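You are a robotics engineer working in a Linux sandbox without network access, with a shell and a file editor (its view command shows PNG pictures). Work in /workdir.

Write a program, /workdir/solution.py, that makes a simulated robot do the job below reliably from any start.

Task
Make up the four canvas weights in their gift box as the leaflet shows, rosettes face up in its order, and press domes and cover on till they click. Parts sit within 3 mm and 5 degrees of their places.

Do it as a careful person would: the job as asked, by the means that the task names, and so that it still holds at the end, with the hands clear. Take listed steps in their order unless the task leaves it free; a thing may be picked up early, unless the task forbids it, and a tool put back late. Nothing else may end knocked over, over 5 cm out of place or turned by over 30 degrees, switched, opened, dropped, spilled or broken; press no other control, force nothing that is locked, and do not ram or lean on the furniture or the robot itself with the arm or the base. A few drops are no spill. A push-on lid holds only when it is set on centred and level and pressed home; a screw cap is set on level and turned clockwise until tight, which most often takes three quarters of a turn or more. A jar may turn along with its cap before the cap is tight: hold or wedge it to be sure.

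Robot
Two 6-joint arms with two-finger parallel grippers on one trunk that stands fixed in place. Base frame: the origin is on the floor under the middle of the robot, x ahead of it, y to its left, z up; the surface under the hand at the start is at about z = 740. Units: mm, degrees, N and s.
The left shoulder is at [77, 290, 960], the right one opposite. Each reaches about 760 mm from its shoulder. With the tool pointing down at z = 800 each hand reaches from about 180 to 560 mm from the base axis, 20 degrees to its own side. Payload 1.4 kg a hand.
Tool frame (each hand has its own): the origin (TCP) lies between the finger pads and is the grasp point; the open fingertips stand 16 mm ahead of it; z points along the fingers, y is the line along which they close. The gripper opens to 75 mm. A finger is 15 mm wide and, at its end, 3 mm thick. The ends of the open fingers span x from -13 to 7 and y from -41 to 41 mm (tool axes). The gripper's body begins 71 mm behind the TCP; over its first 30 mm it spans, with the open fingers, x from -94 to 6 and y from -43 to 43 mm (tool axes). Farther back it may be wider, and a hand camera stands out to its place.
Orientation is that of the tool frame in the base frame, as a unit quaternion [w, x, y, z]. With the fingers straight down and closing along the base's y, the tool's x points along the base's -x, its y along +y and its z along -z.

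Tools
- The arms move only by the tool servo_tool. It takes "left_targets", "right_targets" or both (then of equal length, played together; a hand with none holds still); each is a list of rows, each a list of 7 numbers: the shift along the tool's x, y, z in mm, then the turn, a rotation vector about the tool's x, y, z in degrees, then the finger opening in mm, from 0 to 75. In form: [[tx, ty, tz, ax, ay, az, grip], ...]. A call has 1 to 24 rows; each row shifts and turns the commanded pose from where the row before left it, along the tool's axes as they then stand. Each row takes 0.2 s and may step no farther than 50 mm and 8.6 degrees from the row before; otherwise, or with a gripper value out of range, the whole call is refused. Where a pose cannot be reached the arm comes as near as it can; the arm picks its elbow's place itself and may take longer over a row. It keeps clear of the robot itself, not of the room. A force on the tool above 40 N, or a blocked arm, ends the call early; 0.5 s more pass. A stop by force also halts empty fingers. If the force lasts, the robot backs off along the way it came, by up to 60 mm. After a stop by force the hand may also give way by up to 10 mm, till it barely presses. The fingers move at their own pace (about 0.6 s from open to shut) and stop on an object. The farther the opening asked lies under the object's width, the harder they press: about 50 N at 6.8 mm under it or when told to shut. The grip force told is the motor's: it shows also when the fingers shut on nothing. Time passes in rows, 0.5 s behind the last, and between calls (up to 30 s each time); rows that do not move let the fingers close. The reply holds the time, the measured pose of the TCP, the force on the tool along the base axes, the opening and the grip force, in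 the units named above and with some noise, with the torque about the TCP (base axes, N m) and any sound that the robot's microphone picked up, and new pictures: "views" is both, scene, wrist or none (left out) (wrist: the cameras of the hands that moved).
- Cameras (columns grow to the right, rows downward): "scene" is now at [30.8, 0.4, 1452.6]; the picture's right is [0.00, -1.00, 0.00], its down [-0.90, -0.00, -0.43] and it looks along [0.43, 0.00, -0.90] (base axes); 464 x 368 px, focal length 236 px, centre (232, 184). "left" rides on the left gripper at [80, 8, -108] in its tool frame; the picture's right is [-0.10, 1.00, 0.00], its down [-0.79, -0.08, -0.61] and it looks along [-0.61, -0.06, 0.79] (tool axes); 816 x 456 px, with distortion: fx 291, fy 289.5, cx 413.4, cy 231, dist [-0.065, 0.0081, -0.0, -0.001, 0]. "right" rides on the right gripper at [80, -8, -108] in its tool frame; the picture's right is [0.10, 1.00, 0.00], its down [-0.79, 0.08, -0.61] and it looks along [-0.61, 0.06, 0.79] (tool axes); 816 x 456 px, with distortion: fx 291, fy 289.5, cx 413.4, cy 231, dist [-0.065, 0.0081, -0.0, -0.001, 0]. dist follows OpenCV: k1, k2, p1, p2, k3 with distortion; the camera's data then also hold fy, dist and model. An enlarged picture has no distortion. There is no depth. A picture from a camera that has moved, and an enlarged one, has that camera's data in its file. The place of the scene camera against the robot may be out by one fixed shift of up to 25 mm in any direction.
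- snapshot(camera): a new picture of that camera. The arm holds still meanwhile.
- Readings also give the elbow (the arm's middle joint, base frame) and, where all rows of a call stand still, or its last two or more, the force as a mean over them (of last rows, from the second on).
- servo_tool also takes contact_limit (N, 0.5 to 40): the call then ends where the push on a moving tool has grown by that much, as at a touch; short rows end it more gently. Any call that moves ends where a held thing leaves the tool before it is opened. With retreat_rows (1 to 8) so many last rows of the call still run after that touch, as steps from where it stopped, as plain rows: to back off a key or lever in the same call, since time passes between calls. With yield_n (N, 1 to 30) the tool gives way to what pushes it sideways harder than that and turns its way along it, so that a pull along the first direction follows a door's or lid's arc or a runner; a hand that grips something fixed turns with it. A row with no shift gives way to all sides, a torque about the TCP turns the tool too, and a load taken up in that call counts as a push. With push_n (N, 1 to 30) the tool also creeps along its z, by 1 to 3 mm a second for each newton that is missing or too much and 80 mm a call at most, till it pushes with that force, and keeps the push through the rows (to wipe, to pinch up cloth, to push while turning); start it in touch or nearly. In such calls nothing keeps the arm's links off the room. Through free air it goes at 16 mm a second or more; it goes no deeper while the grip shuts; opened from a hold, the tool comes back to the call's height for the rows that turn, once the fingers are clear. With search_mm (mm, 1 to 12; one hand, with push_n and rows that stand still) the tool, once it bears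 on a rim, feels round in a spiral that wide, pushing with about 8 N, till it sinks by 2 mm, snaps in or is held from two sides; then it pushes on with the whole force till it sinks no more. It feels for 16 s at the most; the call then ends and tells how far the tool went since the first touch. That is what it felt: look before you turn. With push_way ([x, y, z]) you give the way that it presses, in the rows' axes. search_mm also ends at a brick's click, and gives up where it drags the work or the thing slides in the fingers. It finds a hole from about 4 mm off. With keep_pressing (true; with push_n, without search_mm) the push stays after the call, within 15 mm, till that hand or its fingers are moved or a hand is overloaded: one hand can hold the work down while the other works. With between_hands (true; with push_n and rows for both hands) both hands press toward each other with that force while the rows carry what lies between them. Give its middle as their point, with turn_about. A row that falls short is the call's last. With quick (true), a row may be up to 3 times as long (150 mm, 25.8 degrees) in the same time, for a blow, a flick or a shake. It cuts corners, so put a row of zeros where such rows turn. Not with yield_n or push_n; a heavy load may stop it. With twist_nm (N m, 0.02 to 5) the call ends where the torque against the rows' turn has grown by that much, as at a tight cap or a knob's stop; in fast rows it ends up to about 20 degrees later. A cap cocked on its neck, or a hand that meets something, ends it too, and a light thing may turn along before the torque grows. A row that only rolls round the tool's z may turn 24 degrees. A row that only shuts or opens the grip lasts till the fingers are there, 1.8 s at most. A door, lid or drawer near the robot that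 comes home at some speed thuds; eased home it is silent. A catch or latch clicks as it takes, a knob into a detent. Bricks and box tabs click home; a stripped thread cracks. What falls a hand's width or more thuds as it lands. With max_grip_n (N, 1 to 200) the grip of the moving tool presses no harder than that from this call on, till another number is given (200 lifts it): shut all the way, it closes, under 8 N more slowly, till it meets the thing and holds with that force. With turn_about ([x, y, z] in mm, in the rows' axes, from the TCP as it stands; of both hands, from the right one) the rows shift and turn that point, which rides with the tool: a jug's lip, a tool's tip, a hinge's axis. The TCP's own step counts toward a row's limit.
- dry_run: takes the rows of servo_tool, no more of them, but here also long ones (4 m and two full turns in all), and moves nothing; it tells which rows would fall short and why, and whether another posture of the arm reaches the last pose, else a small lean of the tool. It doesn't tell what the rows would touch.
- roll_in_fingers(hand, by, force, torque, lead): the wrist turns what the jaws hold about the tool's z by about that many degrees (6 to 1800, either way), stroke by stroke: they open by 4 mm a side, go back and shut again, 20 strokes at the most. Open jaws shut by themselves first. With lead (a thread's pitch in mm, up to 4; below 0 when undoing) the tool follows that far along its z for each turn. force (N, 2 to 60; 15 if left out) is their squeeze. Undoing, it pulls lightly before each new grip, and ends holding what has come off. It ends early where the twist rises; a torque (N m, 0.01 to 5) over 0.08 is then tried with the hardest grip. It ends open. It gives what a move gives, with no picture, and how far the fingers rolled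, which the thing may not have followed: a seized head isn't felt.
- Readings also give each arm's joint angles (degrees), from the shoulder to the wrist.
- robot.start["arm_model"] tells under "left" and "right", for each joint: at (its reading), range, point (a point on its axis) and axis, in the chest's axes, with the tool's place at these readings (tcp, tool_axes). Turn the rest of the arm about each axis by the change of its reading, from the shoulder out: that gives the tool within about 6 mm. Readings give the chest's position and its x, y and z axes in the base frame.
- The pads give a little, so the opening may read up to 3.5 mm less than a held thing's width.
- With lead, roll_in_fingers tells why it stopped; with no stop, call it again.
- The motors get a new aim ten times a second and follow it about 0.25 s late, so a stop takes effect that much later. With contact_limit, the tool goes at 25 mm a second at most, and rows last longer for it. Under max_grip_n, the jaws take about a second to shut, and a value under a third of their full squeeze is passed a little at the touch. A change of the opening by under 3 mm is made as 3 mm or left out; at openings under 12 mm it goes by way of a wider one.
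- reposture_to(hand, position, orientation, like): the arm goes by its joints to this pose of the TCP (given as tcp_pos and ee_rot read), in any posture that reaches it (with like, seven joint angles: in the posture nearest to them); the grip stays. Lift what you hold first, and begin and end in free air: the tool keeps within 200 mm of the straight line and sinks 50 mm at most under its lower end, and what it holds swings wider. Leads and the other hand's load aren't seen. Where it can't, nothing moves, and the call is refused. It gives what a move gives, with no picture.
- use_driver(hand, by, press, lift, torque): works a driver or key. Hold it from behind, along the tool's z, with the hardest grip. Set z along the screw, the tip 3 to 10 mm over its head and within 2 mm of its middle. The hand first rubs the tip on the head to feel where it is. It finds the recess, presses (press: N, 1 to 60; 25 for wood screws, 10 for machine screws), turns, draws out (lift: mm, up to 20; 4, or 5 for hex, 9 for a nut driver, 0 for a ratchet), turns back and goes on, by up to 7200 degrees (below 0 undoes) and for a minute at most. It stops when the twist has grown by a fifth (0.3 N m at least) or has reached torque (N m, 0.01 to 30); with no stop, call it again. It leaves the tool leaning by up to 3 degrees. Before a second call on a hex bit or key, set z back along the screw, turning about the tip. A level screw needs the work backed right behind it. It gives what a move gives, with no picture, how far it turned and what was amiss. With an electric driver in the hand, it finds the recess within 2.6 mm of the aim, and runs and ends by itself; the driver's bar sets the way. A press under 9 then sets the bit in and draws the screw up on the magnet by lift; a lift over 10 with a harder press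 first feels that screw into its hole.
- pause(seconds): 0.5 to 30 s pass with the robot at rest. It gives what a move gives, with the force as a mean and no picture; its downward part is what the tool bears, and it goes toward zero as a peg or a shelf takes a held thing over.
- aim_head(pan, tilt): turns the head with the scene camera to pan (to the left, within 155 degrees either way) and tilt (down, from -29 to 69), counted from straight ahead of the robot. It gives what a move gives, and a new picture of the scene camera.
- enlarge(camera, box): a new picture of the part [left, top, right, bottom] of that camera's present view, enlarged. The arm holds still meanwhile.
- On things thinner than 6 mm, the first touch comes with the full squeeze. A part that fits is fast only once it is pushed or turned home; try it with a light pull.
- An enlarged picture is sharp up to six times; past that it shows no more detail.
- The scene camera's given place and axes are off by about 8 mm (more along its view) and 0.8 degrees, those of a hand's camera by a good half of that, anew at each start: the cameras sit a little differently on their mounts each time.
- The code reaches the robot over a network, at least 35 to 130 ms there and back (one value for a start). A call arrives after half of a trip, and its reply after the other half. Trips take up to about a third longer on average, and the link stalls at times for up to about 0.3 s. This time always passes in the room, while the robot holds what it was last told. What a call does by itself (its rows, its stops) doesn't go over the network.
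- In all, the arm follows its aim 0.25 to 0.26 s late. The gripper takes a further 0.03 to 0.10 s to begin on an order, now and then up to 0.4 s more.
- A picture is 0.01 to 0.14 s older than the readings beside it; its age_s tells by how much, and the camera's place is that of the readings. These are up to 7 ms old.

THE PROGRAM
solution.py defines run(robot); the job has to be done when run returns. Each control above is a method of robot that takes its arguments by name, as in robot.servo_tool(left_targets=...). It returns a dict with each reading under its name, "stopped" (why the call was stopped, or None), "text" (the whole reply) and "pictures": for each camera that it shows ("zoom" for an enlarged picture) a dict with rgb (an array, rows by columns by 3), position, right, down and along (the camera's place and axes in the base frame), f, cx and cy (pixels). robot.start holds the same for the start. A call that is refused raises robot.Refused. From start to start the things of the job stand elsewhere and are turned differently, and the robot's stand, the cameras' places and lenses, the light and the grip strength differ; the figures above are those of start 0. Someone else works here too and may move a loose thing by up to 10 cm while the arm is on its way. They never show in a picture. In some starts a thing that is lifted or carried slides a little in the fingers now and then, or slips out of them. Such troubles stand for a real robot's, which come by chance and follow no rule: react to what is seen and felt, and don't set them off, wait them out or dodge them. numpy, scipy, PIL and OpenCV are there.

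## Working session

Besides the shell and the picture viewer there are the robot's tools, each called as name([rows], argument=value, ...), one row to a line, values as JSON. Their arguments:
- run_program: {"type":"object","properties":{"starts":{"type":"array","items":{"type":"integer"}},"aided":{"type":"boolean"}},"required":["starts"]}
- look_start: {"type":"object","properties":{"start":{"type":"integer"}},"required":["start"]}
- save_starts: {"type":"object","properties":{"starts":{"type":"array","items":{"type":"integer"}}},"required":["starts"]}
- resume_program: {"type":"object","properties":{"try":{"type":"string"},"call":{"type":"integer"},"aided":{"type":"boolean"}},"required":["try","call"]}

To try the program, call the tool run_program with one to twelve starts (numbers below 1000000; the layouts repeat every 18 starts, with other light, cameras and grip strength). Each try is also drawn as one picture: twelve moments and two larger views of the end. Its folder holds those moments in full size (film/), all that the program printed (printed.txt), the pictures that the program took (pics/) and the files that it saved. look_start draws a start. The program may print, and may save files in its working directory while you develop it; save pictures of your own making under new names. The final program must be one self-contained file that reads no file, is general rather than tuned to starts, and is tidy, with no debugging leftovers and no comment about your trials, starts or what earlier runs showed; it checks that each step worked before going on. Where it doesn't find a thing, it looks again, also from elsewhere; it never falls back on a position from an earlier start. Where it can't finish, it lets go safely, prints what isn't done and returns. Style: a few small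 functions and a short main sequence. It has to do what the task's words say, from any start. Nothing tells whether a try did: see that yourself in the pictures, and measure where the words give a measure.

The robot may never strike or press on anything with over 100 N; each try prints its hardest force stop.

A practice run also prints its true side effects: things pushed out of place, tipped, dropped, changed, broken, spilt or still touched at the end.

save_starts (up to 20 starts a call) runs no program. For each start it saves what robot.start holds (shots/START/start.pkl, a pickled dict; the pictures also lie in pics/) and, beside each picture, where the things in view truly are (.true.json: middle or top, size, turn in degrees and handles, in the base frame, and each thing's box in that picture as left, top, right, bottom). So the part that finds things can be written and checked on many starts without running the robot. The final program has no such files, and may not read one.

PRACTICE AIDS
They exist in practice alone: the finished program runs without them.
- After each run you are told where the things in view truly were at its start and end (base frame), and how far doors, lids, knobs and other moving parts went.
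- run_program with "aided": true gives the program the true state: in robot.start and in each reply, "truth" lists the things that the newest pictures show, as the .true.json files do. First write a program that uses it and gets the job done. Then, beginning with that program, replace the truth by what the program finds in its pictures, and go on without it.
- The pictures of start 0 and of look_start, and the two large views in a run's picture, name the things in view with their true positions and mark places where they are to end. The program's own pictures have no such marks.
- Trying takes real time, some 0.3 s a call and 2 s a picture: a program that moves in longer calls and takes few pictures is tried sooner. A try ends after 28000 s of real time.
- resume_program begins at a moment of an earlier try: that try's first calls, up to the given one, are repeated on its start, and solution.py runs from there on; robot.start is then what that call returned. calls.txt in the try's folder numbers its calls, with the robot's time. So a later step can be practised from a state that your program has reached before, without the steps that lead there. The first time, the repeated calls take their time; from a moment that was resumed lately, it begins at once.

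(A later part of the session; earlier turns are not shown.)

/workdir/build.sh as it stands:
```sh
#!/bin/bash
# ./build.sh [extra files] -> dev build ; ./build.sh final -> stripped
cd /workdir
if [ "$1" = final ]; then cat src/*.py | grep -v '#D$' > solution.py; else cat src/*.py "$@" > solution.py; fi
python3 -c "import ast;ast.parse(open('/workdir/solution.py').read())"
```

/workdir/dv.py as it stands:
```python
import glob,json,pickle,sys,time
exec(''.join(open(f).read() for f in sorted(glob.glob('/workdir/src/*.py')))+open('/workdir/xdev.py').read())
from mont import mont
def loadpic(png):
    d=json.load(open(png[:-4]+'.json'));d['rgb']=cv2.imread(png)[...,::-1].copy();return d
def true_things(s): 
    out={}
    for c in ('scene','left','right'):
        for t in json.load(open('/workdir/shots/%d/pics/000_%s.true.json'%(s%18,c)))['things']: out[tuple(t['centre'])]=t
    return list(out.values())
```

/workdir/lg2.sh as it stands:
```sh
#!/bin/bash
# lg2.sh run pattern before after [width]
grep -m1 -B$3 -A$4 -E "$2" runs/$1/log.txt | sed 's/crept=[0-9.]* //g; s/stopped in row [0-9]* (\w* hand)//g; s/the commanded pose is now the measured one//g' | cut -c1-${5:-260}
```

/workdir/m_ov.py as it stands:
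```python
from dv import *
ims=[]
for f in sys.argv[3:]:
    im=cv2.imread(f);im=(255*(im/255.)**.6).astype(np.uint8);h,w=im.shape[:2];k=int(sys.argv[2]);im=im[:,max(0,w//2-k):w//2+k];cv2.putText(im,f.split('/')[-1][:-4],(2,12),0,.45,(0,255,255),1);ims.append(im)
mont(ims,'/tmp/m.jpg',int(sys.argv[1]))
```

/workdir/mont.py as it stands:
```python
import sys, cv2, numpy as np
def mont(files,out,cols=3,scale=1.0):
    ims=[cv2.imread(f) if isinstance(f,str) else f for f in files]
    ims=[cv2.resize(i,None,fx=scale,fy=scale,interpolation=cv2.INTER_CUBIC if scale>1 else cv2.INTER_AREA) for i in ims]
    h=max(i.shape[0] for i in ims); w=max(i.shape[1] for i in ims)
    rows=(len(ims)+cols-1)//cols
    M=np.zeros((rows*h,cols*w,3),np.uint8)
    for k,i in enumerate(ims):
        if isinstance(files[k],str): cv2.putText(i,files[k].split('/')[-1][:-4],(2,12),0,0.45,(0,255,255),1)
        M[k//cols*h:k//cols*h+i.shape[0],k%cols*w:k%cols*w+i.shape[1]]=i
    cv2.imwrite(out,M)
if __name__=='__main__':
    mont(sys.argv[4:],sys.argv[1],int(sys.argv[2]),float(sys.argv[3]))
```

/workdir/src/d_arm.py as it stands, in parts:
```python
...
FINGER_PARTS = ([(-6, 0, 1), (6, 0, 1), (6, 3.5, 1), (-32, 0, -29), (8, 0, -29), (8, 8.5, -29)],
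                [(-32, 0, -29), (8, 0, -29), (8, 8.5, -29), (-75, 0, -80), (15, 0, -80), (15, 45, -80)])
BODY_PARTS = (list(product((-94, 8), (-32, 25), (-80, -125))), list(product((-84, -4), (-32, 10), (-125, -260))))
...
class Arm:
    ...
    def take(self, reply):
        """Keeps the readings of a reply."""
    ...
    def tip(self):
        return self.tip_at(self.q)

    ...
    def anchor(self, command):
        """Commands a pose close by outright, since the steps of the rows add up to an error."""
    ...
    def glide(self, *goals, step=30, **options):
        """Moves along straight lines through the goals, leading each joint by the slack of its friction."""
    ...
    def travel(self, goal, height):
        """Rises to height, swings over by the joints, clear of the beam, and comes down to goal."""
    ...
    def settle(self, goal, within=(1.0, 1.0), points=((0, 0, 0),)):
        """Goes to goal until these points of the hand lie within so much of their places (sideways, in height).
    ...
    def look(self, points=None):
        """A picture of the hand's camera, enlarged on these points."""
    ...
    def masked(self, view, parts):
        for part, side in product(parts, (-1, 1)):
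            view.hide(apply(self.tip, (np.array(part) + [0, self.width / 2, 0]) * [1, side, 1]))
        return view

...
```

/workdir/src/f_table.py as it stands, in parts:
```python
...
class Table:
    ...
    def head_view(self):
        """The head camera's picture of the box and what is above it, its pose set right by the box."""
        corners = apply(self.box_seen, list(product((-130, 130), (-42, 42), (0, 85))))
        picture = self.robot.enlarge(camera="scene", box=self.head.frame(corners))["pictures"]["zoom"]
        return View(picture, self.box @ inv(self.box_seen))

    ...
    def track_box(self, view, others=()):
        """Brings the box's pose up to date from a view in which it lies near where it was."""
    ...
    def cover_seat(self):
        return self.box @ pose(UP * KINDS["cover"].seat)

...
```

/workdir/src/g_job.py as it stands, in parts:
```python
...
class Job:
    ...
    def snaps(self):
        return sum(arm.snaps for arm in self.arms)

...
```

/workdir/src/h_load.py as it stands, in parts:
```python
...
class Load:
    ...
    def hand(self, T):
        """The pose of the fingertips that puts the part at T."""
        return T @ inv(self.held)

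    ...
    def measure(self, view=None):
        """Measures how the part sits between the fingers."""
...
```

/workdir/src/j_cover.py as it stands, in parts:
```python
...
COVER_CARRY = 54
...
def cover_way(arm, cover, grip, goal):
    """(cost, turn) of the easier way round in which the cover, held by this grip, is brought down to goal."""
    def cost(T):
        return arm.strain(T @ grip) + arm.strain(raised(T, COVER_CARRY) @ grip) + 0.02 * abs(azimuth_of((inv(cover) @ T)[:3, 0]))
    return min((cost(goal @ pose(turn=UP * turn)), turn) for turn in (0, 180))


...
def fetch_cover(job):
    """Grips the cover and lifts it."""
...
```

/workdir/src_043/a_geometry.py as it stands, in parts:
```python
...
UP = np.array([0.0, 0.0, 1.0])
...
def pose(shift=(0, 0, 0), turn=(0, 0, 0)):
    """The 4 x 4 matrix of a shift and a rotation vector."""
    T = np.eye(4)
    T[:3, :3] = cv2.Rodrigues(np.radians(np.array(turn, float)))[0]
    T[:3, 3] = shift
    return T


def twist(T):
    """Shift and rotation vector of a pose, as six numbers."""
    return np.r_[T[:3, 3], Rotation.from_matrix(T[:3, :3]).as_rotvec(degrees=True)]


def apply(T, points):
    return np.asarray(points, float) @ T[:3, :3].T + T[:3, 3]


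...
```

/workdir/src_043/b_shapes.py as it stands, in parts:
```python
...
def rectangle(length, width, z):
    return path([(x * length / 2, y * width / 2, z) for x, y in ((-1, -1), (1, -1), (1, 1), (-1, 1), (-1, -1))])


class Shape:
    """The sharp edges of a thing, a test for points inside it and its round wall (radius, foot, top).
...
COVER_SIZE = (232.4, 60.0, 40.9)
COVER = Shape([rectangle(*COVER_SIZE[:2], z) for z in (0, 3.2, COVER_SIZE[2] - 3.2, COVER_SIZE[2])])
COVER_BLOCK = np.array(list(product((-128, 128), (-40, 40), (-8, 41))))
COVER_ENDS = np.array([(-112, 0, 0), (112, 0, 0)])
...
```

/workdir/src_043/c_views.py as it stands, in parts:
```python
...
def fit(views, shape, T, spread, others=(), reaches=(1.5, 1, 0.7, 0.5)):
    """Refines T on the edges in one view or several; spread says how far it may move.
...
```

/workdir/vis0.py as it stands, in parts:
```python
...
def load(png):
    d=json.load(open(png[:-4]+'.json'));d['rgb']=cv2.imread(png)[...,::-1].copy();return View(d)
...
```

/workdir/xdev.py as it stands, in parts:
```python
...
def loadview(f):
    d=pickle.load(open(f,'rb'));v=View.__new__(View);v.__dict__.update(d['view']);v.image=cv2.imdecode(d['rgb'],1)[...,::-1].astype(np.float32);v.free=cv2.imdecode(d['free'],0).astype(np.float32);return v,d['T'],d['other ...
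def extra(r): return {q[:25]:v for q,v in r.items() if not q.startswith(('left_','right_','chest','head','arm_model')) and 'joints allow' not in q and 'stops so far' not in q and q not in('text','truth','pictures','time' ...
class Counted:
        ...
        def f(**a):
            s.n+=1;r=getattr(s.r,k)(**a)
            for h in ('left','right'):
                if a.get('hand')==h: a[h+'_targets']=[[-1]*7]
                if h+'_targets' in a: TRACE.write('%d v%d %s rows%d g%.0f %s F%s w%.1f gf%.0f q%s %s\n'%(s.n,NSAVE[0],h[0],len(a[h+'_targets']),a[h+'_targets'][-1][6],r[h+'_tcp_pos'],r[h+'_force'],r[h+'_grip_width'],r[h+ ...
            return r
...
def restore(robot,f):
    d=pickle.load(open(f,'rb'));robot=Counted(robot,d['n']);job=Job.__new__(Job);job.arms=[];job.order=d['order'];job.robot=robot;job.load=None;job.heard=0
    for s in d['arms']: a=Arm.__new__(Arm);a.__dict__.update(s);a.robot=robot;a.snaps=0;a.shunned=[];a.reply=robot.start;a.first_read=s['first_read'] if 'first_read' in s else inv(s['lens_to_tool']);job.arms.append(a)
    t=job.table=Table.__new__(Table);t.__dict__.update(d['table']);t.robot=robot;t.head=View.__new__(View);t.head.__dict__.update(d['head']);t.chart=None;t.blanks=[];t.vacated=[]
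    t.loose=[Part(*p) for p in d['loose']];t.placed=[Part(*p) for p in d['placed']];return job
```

```bash
cd /workdir && for s in 66 68 72; do ./lg2.sh 048_start$s '== cover' 0 60 200 | sed 's/held=\[[^]]*\]//; s/box=.*moved=\[[^]]*\]//' | grep -E "==|rel (1|11) |TROUB" | cut -c1-95 | awk 'NR<=16'; echo; done
```

```text
139| == cover left 7.67 [0.0 1.4 21.7 3.4 158.9 19.5]
148|  sup=0.66 rel 11 [0.1 -0.7 11.2 0.3 0.3 -0.0] [-1.0 0.4 -0.3]
150|  sup=0.57 rel 1 [0.2 0.1 4.9 -0.8 0.6 -0.1] [-0.4 1.2 -0.2]
154|  sup=0.63 rel 11 [0.4 0.6 9.6 0.7 -0.1 -0.2] [1.7 -2.1 -0.3]
156|  sup=0.58 rel 1 [0.8 -0.1 3.2 0.5 -1.3 0.2] [0.7 -0.9 2.4]
160|  sup=0.58 rel 11 [0.6 -0.3 11.9 0.6 -0.5 -0.4] [-2.1 1.3 -0.1]
162|  sup=0.59 rel 11 [-0.6 -0.3 11.5 0.9 -0.6 -0.1] [0.7 0.8 0.7]
164|  sup=0.57 rel 1 [-0.2 1.1 9.8 0.4 -0.4 0.1] [-1.3 1.1 6.3]
168|  sup=0.59 rel 11 [0.3 -0.1 12.0 0.7 -0.3 -0.2] [-0.4 -0.2 0.4]
170|  sup=0.57 rel 1 [1.4 -0.9 10.5 -0.5 -0.5 0.2] [-1.4 1.1 6.3]
170| TROUBLE the cover does not go down on the box
173| == cover left 7.59 [0.0 0.9 22.4 2.5 149.8 9.2]
184|  sup=0.68 rel 11 [-0.3 0.8 11.7 0.5 -0.2 -0.2] [-1.0 0.6 0.3]
186|  sup=0.58 rel 1 [0.5 0.0 1.2 1.0 -2.7 -0.2] [0.0 0.2 2.3]
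190|  sup=0.58 rel 11 [-2.3 -0.8 9.2 0.4 0.4 -0.3] [-1.8 2.2 0.4]
192|  sup=0.62 rel 11 [0.4 0.7 12.6 0.4 -0.3 -0.0] [-1.3 0.6 -1.0]

126| == cover left 5.88 [0.0 0.9 22.4 1.7 159.7 9.8]
135|  sup=0.74 rel 11 [-0.7 0.8 11.0 -0.5 -0.4 -0.1] [-1.3 0.5 -0.6]
137|  sup=0.60 rel 1 [2.8 2.1 9.3 1.0 -0.2 -0.1] [-0.8 1.0 3.3]
141|  sup=0.64 rel 11 [-0.1 0.8 9.3 0.3 -0.0 -0.1] [-2.0 2.2 -0.2]
143|  sup=0.63 rel 1 [0.7 1.6 8.4 0.2 -0.1 -0.1] [-0.1 0.4 5.2]
147|  sup=0.66 rel 11 [-0.4 -0.1 10.8 -0.1 0.3 -0.7] [-4.2 1.6 -0.4]
149|  sup=0.65 rel 11 [0.1 0.7 10.7 0.0 0.4 -0.1] [-0.1 0.4 -1.1]
151|  sup=0.55 rel 1 [1.1 1.6 9.3 -0.1 0.3 0.3] [0.2 0.6 4.6]
155|  sup=0.74 rel 11 [0.1 1.0 9.3 0.4 -0.2 -0.2] [0.5 -0.6 -0.6]
157|  sup=0.75 rel 11 [0.7 0.4 11.0 -0.3 0.2 -0.2] [-3.4 0.6 -0.5]
159|  sup=0.68 rel 1 [1.9 2.4 9.1 0.5 -0.1 0.2] [0.3 0.3 5.4]
159| TROUBLE the cover does not go down on the box
162| == cover left 5.83 [0.0 0.9 22.4 0.9 169.7 10.4]
171|  sup=0.75 rel 11 [-0.5 0.2 10.4 -0.3 -0.4 -0.1] [-1.6 1.4 -1.4]
173|  sup=0.68 rel 1 [-0.3 0.7 2.2 0.6 -0.4 0.1] [1.2 -1.4 4.4]
173| TROUBLE the box is out of reach

110| == cover left 4.18 [0.0 0.0 22.9 0.0 160.0 0.0]
121|  sup=0.62 rel 11 [-0.0 0.3 11.7 0.4 0.5 0.1] [-1.3 0.7 -0.5]
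123|  sup=0.55 rel 1 [3.4 2.7 8.4 0.7 -0.4 0.4] [1.5 0.4 4.1]
127|  sup=0.55 rel 11 [-0.2 -0.3 10.4 0.6 0.9 -0.1] [-1.6 1.7 -0.6]
129|  sup=0.57 rel 1 [1.2 2.6 8.4 0.4 -0.4 0.1] [1.6 0.7 4.7]
133|  sup=0.60 rel 11 [0.8 -0.9 9.4 -0.5 -0.3 -0.0] [0.0 0.3 -0.4]
135|  sup=0.58 rel 11 [0.5 -0.4 10.5 -0.5 0.5 -0.1] [-2.2 1.3 -1.3]
137|  sup=0.52 rel 1 [3.3 2.7 7.9 0.8 -0.2 0.0] [0.5 -0.7 4.5]
141|  sup=0.55 rel 11 [1.1 1.1 11.2 0.3 0.6 -0.0] [0.9 -0.8 0.2]
143|  sup=0.55 rel 11 [-1.0 -0.4 11.0 0.2 1.0 -0.0] [1.5 -1.0 -1.3]
145|  sup=0.57 rel 1 [-0.1 2.0 7.5 0.4 0.2 -0.0] [0.8 -0.8 4.4]
145| TROUBLE the cover does not go down on the box
148| == cover left 4.34 [0.0 0.9 22.4 0.9 169.7 10.4]
159|  sup=0.63 rel 11 [-0.3 -0.1 10.0 0.2 -0.1 -0.2] [-2.2 0.7 -0.8]
161|  sup=0.60 rel 1 [0.1 0.4 1.7 1.8 0.0 0.2] [1.1 -1.1 4.4]
```

```bash
cd /workdir && ls runs/048_start{68,72,71,66}/ck*domes*; cat > exp30.py <<'EOF'
def run(robot):
    job=restore(robot,CK);table=job.table;job.brought=False
    for a in job.arms: a.take(robot.start);a.command=a.read;a.opening=75
    job.arms[0].anchor(job.arms[0].read);job.arms[1].anchor(job.arms[1].read)
    fetch_cover(job);load=job.load;arm=load.arm
    cost,turn=cover_way(arm,load.part.T,inv(load.held),table.cover_seat())
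    off=np.zeros(3)
    def place(h): return table.cover_seat()@pose(UP*h+off,UP*turn)
    def see(h):
        view=arm.look(apply(load.T,COVER_BLOCK))
        if h>40: table.track_box(view)
        load.measure([view,arm.masked(table.head_view(),FINGER_PARTS+BODY_PARTS)],search=h>40)
        return apply(load.T,COVER_ENDS)-apply(place(h),COVER_ENDS)
    def lower(h,w):
        arm.settle(load.hand(place(h)),(w,1.5),apply(load.held,COVER_ENDS));return see(h)
    def centre(h,w): return any(norm(lower(h,w)[:,:2],axis=1).max()<w+.4*a for a in range(1,5))
    A=load.hand(place(COVER_CARRY));arm.travel(A,A[2,3]);centre(46,2)
    for o,push,mm in TRIALS:
        off=np.array([*o,0.]);lower(20,1.5);centre(11,.8);off=np.zeros(3);before=twist(inv(place(0))@load.T);t0=arm.reply['time']
        r=arm.robot.servo_tool(**{arm.side+'_targets':[[0.]*6+[0.]]*2},push_n=push,search_mm=mm,push_way=(-arm.tip[2,:3]).tolist())
        arm.take(r);F=arm.force;arm.anchor(arm.read);ends=see(0)
        print(o,before,'->',twist(inv(place(0))@load.T),ends[:,2],F,'%.0fs'%(r['time']-t0),{k:str(v)[:170] for k,v in extra(r).items()})
        if job.snaps(): break
        arm.glide(load.hand(place(14)),step=4)
EOF
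cat > x_cfg.py <<'EOF'
import glob
CK=glob.glob('/workdir/runs/048_start72/ck*domes.pkl')[0]
TRIALS=[((0,0),8,3),((1.5,0),8,3),((0,1.5),8,3),((-1.5,-1.5),8,4),((0,0),5,3)]
EOF
./build.sh xdev.py x_cfg.py exp30.py
```

```text
runs/048_start66/ck0981_domes.pkl
runs/048_start68/ck0814_domes.pkl
runs/048_start71/ck0758_domes.pkl
runs/048_start72/ck0720_domes.pkl
```

resume_program(try="048_start72", call=720)

```text
start 72: the program ran to its end; ended at 1197 s after 156 calls; force stops 0; side effects: weights cover is still touched; picture: runs/052_start72/film.png
truly, at the start (base frame, mm): gift box base middle [373.0, 23.0, 748.0], turned -92.0 degrees; weight shell middle [211.0, 226.0, 750.0], turned 2.0 degrees; steel slug middle [407.0, 199.0, 746.0], turned 107.0 degrees; rosette disc middle [454.0, -213.0, 757.0], turned -72.0 degrees; weight shell middle [229.0, 306.0, 750.0], turned 127.0 degrees; steel slug middle [230.0, 160.0, 746.0], turned -166.0 degrees; rosette disc middle [367.0, -167.0, 757.0], turned -72.0 degrees; weight shell middle [316.0, 301.0, 750.0], turned 116.0 degrees; steel slug middle [393.0, 264.0, 746.0], turned -174.0 degrees; rosette disc middle [433.0, -146.0, 757.0], turned -72.0 degrees; weight shell middle [228.0, 75.0, 750.0], turned 47.0 degrees; steel slug middle [316.0, 227.0, 746.0], turned -72.0 degrees; rosette disc middle [388.0, -234.0, 757.0], turned -72.0 degrees; gold-rimmed dome middle [251.0, -40.0, 749.0], turned 109.0 degrees; gold-rimmed dome middle [274.0, -165.0, 749.0], turned 102.0 degrees; gold-rimmed dome middle [394.0, -345.0, 749.0], turned -34.0 degrees
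truly, at the end (base frame, mm): gift box base middle [373.0, 22.0, 748.0], turned -92.0 degrees; weight shell middle [371.0, -7.0, 760.0], turned 87.0 degrees; steel slug middle [372.0, -7.0, 760.0], turned 60.0 degrees; rosette disc middle [375.0, 106.0, 769.0], turned -140.0 degrees; weight shell middle [375.0, 106.0, 760.0], turned -179.0 degrees; steel slug middle [370.0, -62.0, 760.0], turned -74.0 degrees; rosette disc middle [373.0, 50.0, 769.0], turned -157.0 degrees; weight shell middle [373.0, 50.0, 760.0], turned 30.0 degrees; steel slug middle [375.0, 106.0, 760.0], turned 145.0 degrees; rosette disc middle [371.0, -7.0, 769.0], turned -38.0 degrees; weight shell middle [369.0, -63.0, 760.0], turned 50.0 degrees; steel slug middle [373.0, 49.0, 760.0], turned -109.0 degrees; rosette disc middle [369.0, -63.0, 769.0], turned -31.0 degrees; gold-rimmed dome middle [375.0, 106.0, 775.0], turned 95.0 degrees; gold-rimmed dome middle [373.0, 50.0, 775.0], turned -9.0 degrees; gold-rimmed dome middle [369.0, -63.0, 775.0], turned 25.0 degrees
(0, 0) [ 0.1 -0.1 10.7 -0.3  0.2 -0.1] -> [ 3.4  1.6  3.   1.1  0.8 -0.1] [4.6 1.6] [-0.1 -2.4  8.7] 18s {'the left tool went since ': '[1.1, -2.5, -4.6]'}
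(1.5, 0) [-2.3 -0.9 10.6 -0.   1.2 -0.2] -> [ 2.5  0.6  0.   0.4  0.2 -0.1] [ 0.5 -0.3] [ 1.3 -1.3  9.3] 19s {'the left tool went since ': '[-0.1, -0.3, -1.9]'}
(0, 1.5) [-0.9 -1.7 11.3 -0.7 -0.1 -0.1] -> [ 1.8  0.6  0.8 -0.2 -1.2 -0.2] [-1.5  3.2] [-0.2  0.7  1.7] 6s {'stopped': 'stopped in row 2 (left hand): it sank and bears again, or is held from two sides; the commanded pose is now the measured one', 'the left tool went since ': '[-0.2, -0.2, -5.9]', 'stopped in row 2 (left ha': 'it sank and bears again, or is held from two sides; the commanded pose is now the measured one'}
(-1.5, -1.5) [ 0.3  1.4 10.3 -0.8  0.8 -0.1] -> [ 5.2  4.5  6.3 -1.2 -0.1 -0.4] [6.2 6.6] [-1.6  1.1  9.1] 18s {'the left tool went since ': '[0.8, -0.5, -1.0]'}
(0, 0) [-0.5  0.4 10.9  0.2  0.9 -0.1] -> [ 3.3 -1.9  5.1  0.  -1.6  0.1] [2.1 8.3] [ 1.3 -0.4  7.7] 19s {'the left tool went since ': '[-0.1, 0.0, -0.9]'}
```

```bash
cd /workdir && cat > m_top.py <<'EOF'
from dv import *
from multiprocessing import Pool
TOP=Shape([rectangle(*COVER_SIZE[:2],z) for z in (COVER_SIZE[2]-3.2,COVER_SIZE[2])])
import re
def one(f):
    v,T,_=loadview(f);T=T[0]
    a=fit(v,COVER,T,(3,3,3,4,2,1),reaches=(0.5,))[1]
    b=fit(v,TOP,T,(.01,.01,.01,.01,.01,.01),reaches=(0.5,))[1]
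    c=fit(v,TOP,T,(2,2,2,2,1,1),reaches=(1.5,1,.7,.5))[1]
    return '%s:%.2f/%.2f/%.2f'%(f[5:8]+f[14:16]+f[17:21],a,b,c)
fs=sorted(glob.glob('runs/04[38]_*/v*onbox.pkl'))
fs=[f for f in fs if '71' not in f[:17]]+[f for f in fs if '71' in f[:17]][:12]
print(' '.join(Pool(4).map(one,fs)))
EOF
python3 m_top.py; python3 m_ov.py 2 1 runs/048_start71/v118_onbox.jpg runs/048_start71/v12[67]_held.jpg runs/048_start71/v130_held.jpg
```

```text
04354v130:0.74/0.92/0.94 04355v135:0.72/0.83/0.82 04358v137:0.73/0.81/0.80 04358v153:0.74/0.81/0.81 04359v137:0.74/0.85/0.86 04360v147:0.72/0.85/0.85 04361v181:0.75/0.79/0.74 04363v138:0.71/0.89/0.87 04366v125:0.77/0.86/0.85 04369v132:0.61/0.81/0.80 04370v143:0.69/0.72/0.71 04862v155:0.79/0.85/0.85 04864v134:0.72/0.83/0.84 04865v136:0.73/0.86/0.85 04866v171:0.51/0.28/0.27 04866v172:0.52/0.24/0.25 04866v173:0.69/0.55/0.55 04866v195:0.77/0.90/0.90 04867v150:0.66/0.90/0.89 04868v160:0.54/0.22/0.25 04868v161:0.48/0.21/0.22 04868v162:0.52/0.22/0.31 04868v174:0.80/0.90/0.91 04872v146:0.52/0.12/0.12 04872v147:0.56/0.47/0.47 04872v148:0.47/0.14/0.20 04872v162:0.66/0.71/0.72 04874v176:0.63/0.73/0.73 04875v149:0.62/0.66/0.65 04875v153:0.63/0.67/0.68 04876v130:0.59/0.46/0.45 04876v131:0.59/0.42/0.46 04876v132:0.51/0.15/0.19 04876v166:0.74/0.77/0.80 04871v118:0.57/0.33/0.33 04871v119:0.67/0.55/0.56 04871v120:0.57/0.48/0.47 04871v168:0.53/0.34/0.36 04871v169:0.67/0.54/0.54 04871v170:0.56/0.45/0.47 04871v218:0.63/0.53/0.54 04871v219:0.65/0.53/0.56 04871v220:0.54/0.44/0.44 04871v264:0.56/0.39/0.41 04871v265:0.67/0.56/0.54 04871v266:0.57/0.48/0.49
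```

View /tmp/m.jpg

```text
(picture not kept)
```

```bash
cd /workdir && wc -l src/*.py && cat src/j_cover.py src/k_main.py
```

```text
   81 src/a_geometry.py
   85 src/b_shapes.py
  170 src/c_views.py
  288 src/d_arm.py
  102 src/e_find.py
  214 src/f_table.py
  230 src/g_job.py
  104 src/h_load.py
  176 src/i_round.py
  180 src/j_cover.py
   31 src/k_main.py
 1661 total


# ---------------------------------------------------------------- the cover

COVER_CARRY = 54


class CoverLoad(Load):
    """The cover between the fingers. If they lean sideways, it keeps its pose unless it turns square to them."""

    def __init__(self, arm, part):
        super().__init__(arm, part)
        self.square, self.held = self.held, inv(arm.tip) @ part.T

    def in_fingers(self):
        return 56 < self.arm.width < 70

    def measure(self, views, search=False):
        self.check()
        if self.arm.width < 60.5 and abs(self.held[1, 2]) > 0.08:
            self.held = self.square
        best = fit(views, COVER, self.T, (2, 1, 1, 1, 1, 0.5), reaches=(2, 1.5, 1, 0.7, 0.5))
        if search or best[1] < 0.5:
            poses = self.T @ variations((14, 2, 6, 0, 5, 0), (1, 2, 1.5, 1, 0.5, 1))
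            best = best_of([best, match(views, COVER, poses, (2, 1, 2, 1, 1, 0.5))])
        note(held=twist(inv(self.T) @ best[0]), sup=best[1]); [show(view, [(COVER, best[0])], "held") for view in views]  #D
        if best[1] < 0.35:
            raise Trouble("the cover cannot be made out in the fingers")
        self.held = inv(self.arm.tip) @ best[0]


def cover_grips():
    """(awkwardness, pose of the fingertips on the cover) for grips across it, easiest first."""
    grips = []
    for along, tilt, side in product((0, -20, 20, -40, 40), (0, 10, -10, 20, -20, 30), (0, 7, -7, 14, -14, 20, -20)):
        drop = 30 * abs(np.sin(np.radians(side)))
        reach = drop + 18 - 0.45 * abs(side)
        middle = -np.tan(np.radians(side)) * (reach + drop) / 2
        grip = pose((along, 0, COVER_SIZE[2]), (side, 0, 0)) @ pose((0, middle, -reach), (0, 180 - tilt, 0))
        grips.append((abs(along) / 15 + abs(tilt) / 10 + (side / 7) ** 2, grip))
    return sorted(grips, key=lambda grip: grip[0])


def cover_way(arm, cover, grip, goal):
    """(cost, turn) of the easier way round in which the cover, held by this grip, is brought down to goal."""
    def cost(T):
        return arm.strain(T @ grip) + arm.strain(raised(T, COVER_CARRY) @ grip) + 0.02 * abs(azimuth_of((inv(cover) @ T)[:3, 0]))
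    return min((cost(goal @ pose(turn=UP * turn)), turn) for turn in (0, 180))


def plan_cover(job, part):
    """(cost, arm, the cover's pose either way round, grip) of the easiest way to carry the cover to the box."""
    best = (np.inf, None, None, None)
    for (awkward, grip), arm, turn in product(cover_grips(), job.arms, (0, 180)):
        if awkward > best[0]:
            break
        T = part.T @ pose(turn=UP * turn)
        cost = awkward + job.table.cost(arm, T @ grip, 75, [part])
        if cost < best[0]:
            best = min(best, (cost + cover_way(arm, T, grip, job.table.cover_seat())[0], arm, T, grip), key=lambda plan: plan[0])
    return best


def close_box(job):
    """One go at getting the cover on. True once it is seen on the box and has clicked."""
    if not job.load:
        if (job.brought or job.table.missing("cover")) and confirm_cover(job):
            return True
        fetch_cover(job)
    return deliver_cover(job)


def fetch_cover(job):
    """Grips the cover and lifts it."""
    table, part = job.table, job.search("cover")[0]
    cost, arm, T, grip = plan_cover(job, part)
    note("== cover", arm and arm.side, cost, arm and twist(grip), end=True)  #D
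    if arm is None:
        job.doubt(part, "is out of reach")
    job.use(None)
    table.register_head()
    part.T, arm.opening, above = T, 75, T @ grip @ pose(-50 * UP)
    arm.travel(above, max(above[2, 3], TABLE + 75))
    job.find_again(arm, part, 12)
    for back, within in ((30, (1.5, 3)), (0, (1.5, 2))):
        arm.settle(part.T @ grip @ pose(-back * UP), within)
        job.find_again(arm, part, 3)
    miss = twist(inv(part.T @ grip) @ arm.tip)
    note(miss=miss)  #D
    if (abs(miss[:3]) > (15, 5, 5)).any():
        raise Trouble("the fingers do not get round the cover")
    job.lift(arm, part, CoverLoad)


def deliver_cover(job):
    """Lowers the cover over the domes and onto the box, and lets go."""
    load, table = job.load, job.table
    arm = job.use(load.arm)
    cost, turn = cover_way(arm, load.part.T, inv(load.held), table.cover_seat())
    load.tries += 1
    if cost == np.inf or load.tries > 1:
        return put_back(job)

    def place(height):
        return table.cover_seat() @ pose(UP * height, UP * turn)

    def lower(height, within):
        """Brings the cover to this height over its seat, and tells how far its ends are then seen to be off."""
        arm.settle(load.hand(place(height)), (within, 1.5), apply(load.held, COVER_ENDS))
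        view = arm.look(apply(load.T, COVER_BLOCK))
        if height > 40:
            table.track_box(view)
        load.measure([view, arm.masked(table.head_view(), FINGER_PARTS + BODY_PARTS)], search=height > 40)
        note("rel", height, twist(inv(place(0)) @ load.T), arm.force, end=True)  #D
        return apply(load.T, COVER_ENDS) - apply(place(height), COVER_ENDS)

    def centre(height, within):
        return any(norm(lower(height, within)[:, :2], axis=1).max() < within + 0.4 * attempt for attempt in range(1, 5))
    above, job.brought = load.hand(place(COVER_CARRY)), True
    arm.travel(above, above[2, 3])
    if centre(46, 2):
        for _ in range(4):
            lower(24, 1.5)
            if centre(11, load.part.kind.play):
                arm.settle(load.hand(place(6)), (0.7, 1), apply(load.held, COVER_ENDS))
                if lower(1, 1)[:, 2].max() < 4.5 or job.snaps() > job.heard:
                    return job.let_go()
    raise Trouble("the cover does not go down on the box")


def put_back(job):
    """Returns the cover to where it was picked up."""
    load, arm = job.load, job.load.arm
    above = load.hand(raised(load.part.T, COVER_CARRY + 8))
    arm.travel(above, above[2, 3])
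    arm.settle(load.hand(raised(load.part.T, 1)), (2, 1.5))
    load.check()
    job.table.loose.append(load.part)
    job.let_go()


def confirm_cover(job):
    """Presses home a cover that sits on the box. False if there is none, or if it has to be gripped anew."""
    table = job.table
    for along in (0, -70, 70):
        plan = table.access(job.arms, Part("cover", table.cover_seat() @ pose((along, 0, 0))))
        arm = job.use(plan.arm)

        def hand(height):
            return hand_pose(apply(table.cover_seat(), (along, 0, COVER_SIZE[2] + height)), plan.azimuth, plan.tilt)
        arm.opening = 75
        arm.travel(hand(40), hand(40)[2, 3])
        T = cover_on_box(table, arm)
        if T is None:
            job.account_for("cover")
            return False
        if job.snaps() > job.heard:
            return True
        miss = apply(T, COVER_ENDS) - apply(table.cover_seat(), COVER_ENDS)
        if norm(miss[:, :2], axis=1).max() > 8 or miss[:, 2].max() > KINDS["cover"].proud:
            break
        if press_home(arm, hand(1)):
            return True
    table.loose.append(Part("cover", T))
    return False


def cover_on_box(table, arm):
    """The pose of a cover that lies on the box, or None."""
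    view, best = arm.look(apply(table.cover_seat(), COVER_BLOCK)), (None, 0.45)
    table.track_box(view)
    for height, reach, step, doubt in ((1, (0,) * 6, 1, 0), (4, (8, 8, 6, 8, 2, 2), (2, 1.5, 2, 4, 1, 1), 0.1),
                                       (20, (24, 24, 18, 0, 8, 8), (4, 3, 6, 1, 4, 2), 0.12)):
        if best[1] < 0.65:
            poses = raised(table.cover_seat(), height) @ variations(reach, step)
            T, support = match(view, COVER, poses, (3, 3, 3, 4, 2, 1), step=np.max(step) / 2, reaches=(2.5, 1.5, 1, 0.7, 0.5))
            note("RES", twist(inv(table.cover_seat()) @ T), support)  #D
            best = best_of([best, (T, support - doubt)])
    note(end=True); show(view, [(COVER, table.cover_seat() if best[0] is None else best[0])], "onbox")  #D
    return best[0]


# ---------------------------------------------------------------- the job

def finish(job):
    """Sets down what is still in the fingers and takes the hands away."""
    for _ in range(2):
        try:
            if job.load and job.load.in_fingers():
                (put_back if job.load.part.name == "cover" else set_down)(job)
            return job.use(None)
        except (Trouble, job.table.robot.Refused) as trouble:
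            print("While clearing the hands:", trouble)


def run(robot):
    robot = Counted(robot)  #D
    job, stages = Job(robot), ["shells", "slugs", "discs", "domes", "cover"]
    try:
        job.get_ready()
        checkpoint(job, "ready")  #D
        for names in (["shell"] * 4, ["slug"] * 4, job.order, ["dome"] * 4):
            for name, pocket in zip(names, POCKETS):
                job.persist(install, name, pocket)
            checkpoint(job, stages[0])  #D
            stages.pop(0)
        job.persist(close_box)
        print("The box is made up and closed.")
    except (Trouble, robot.Refused) as trouble:
        print(f"Not done: {', '.join(stages)} ({trouble}).")
    finish(job)
```

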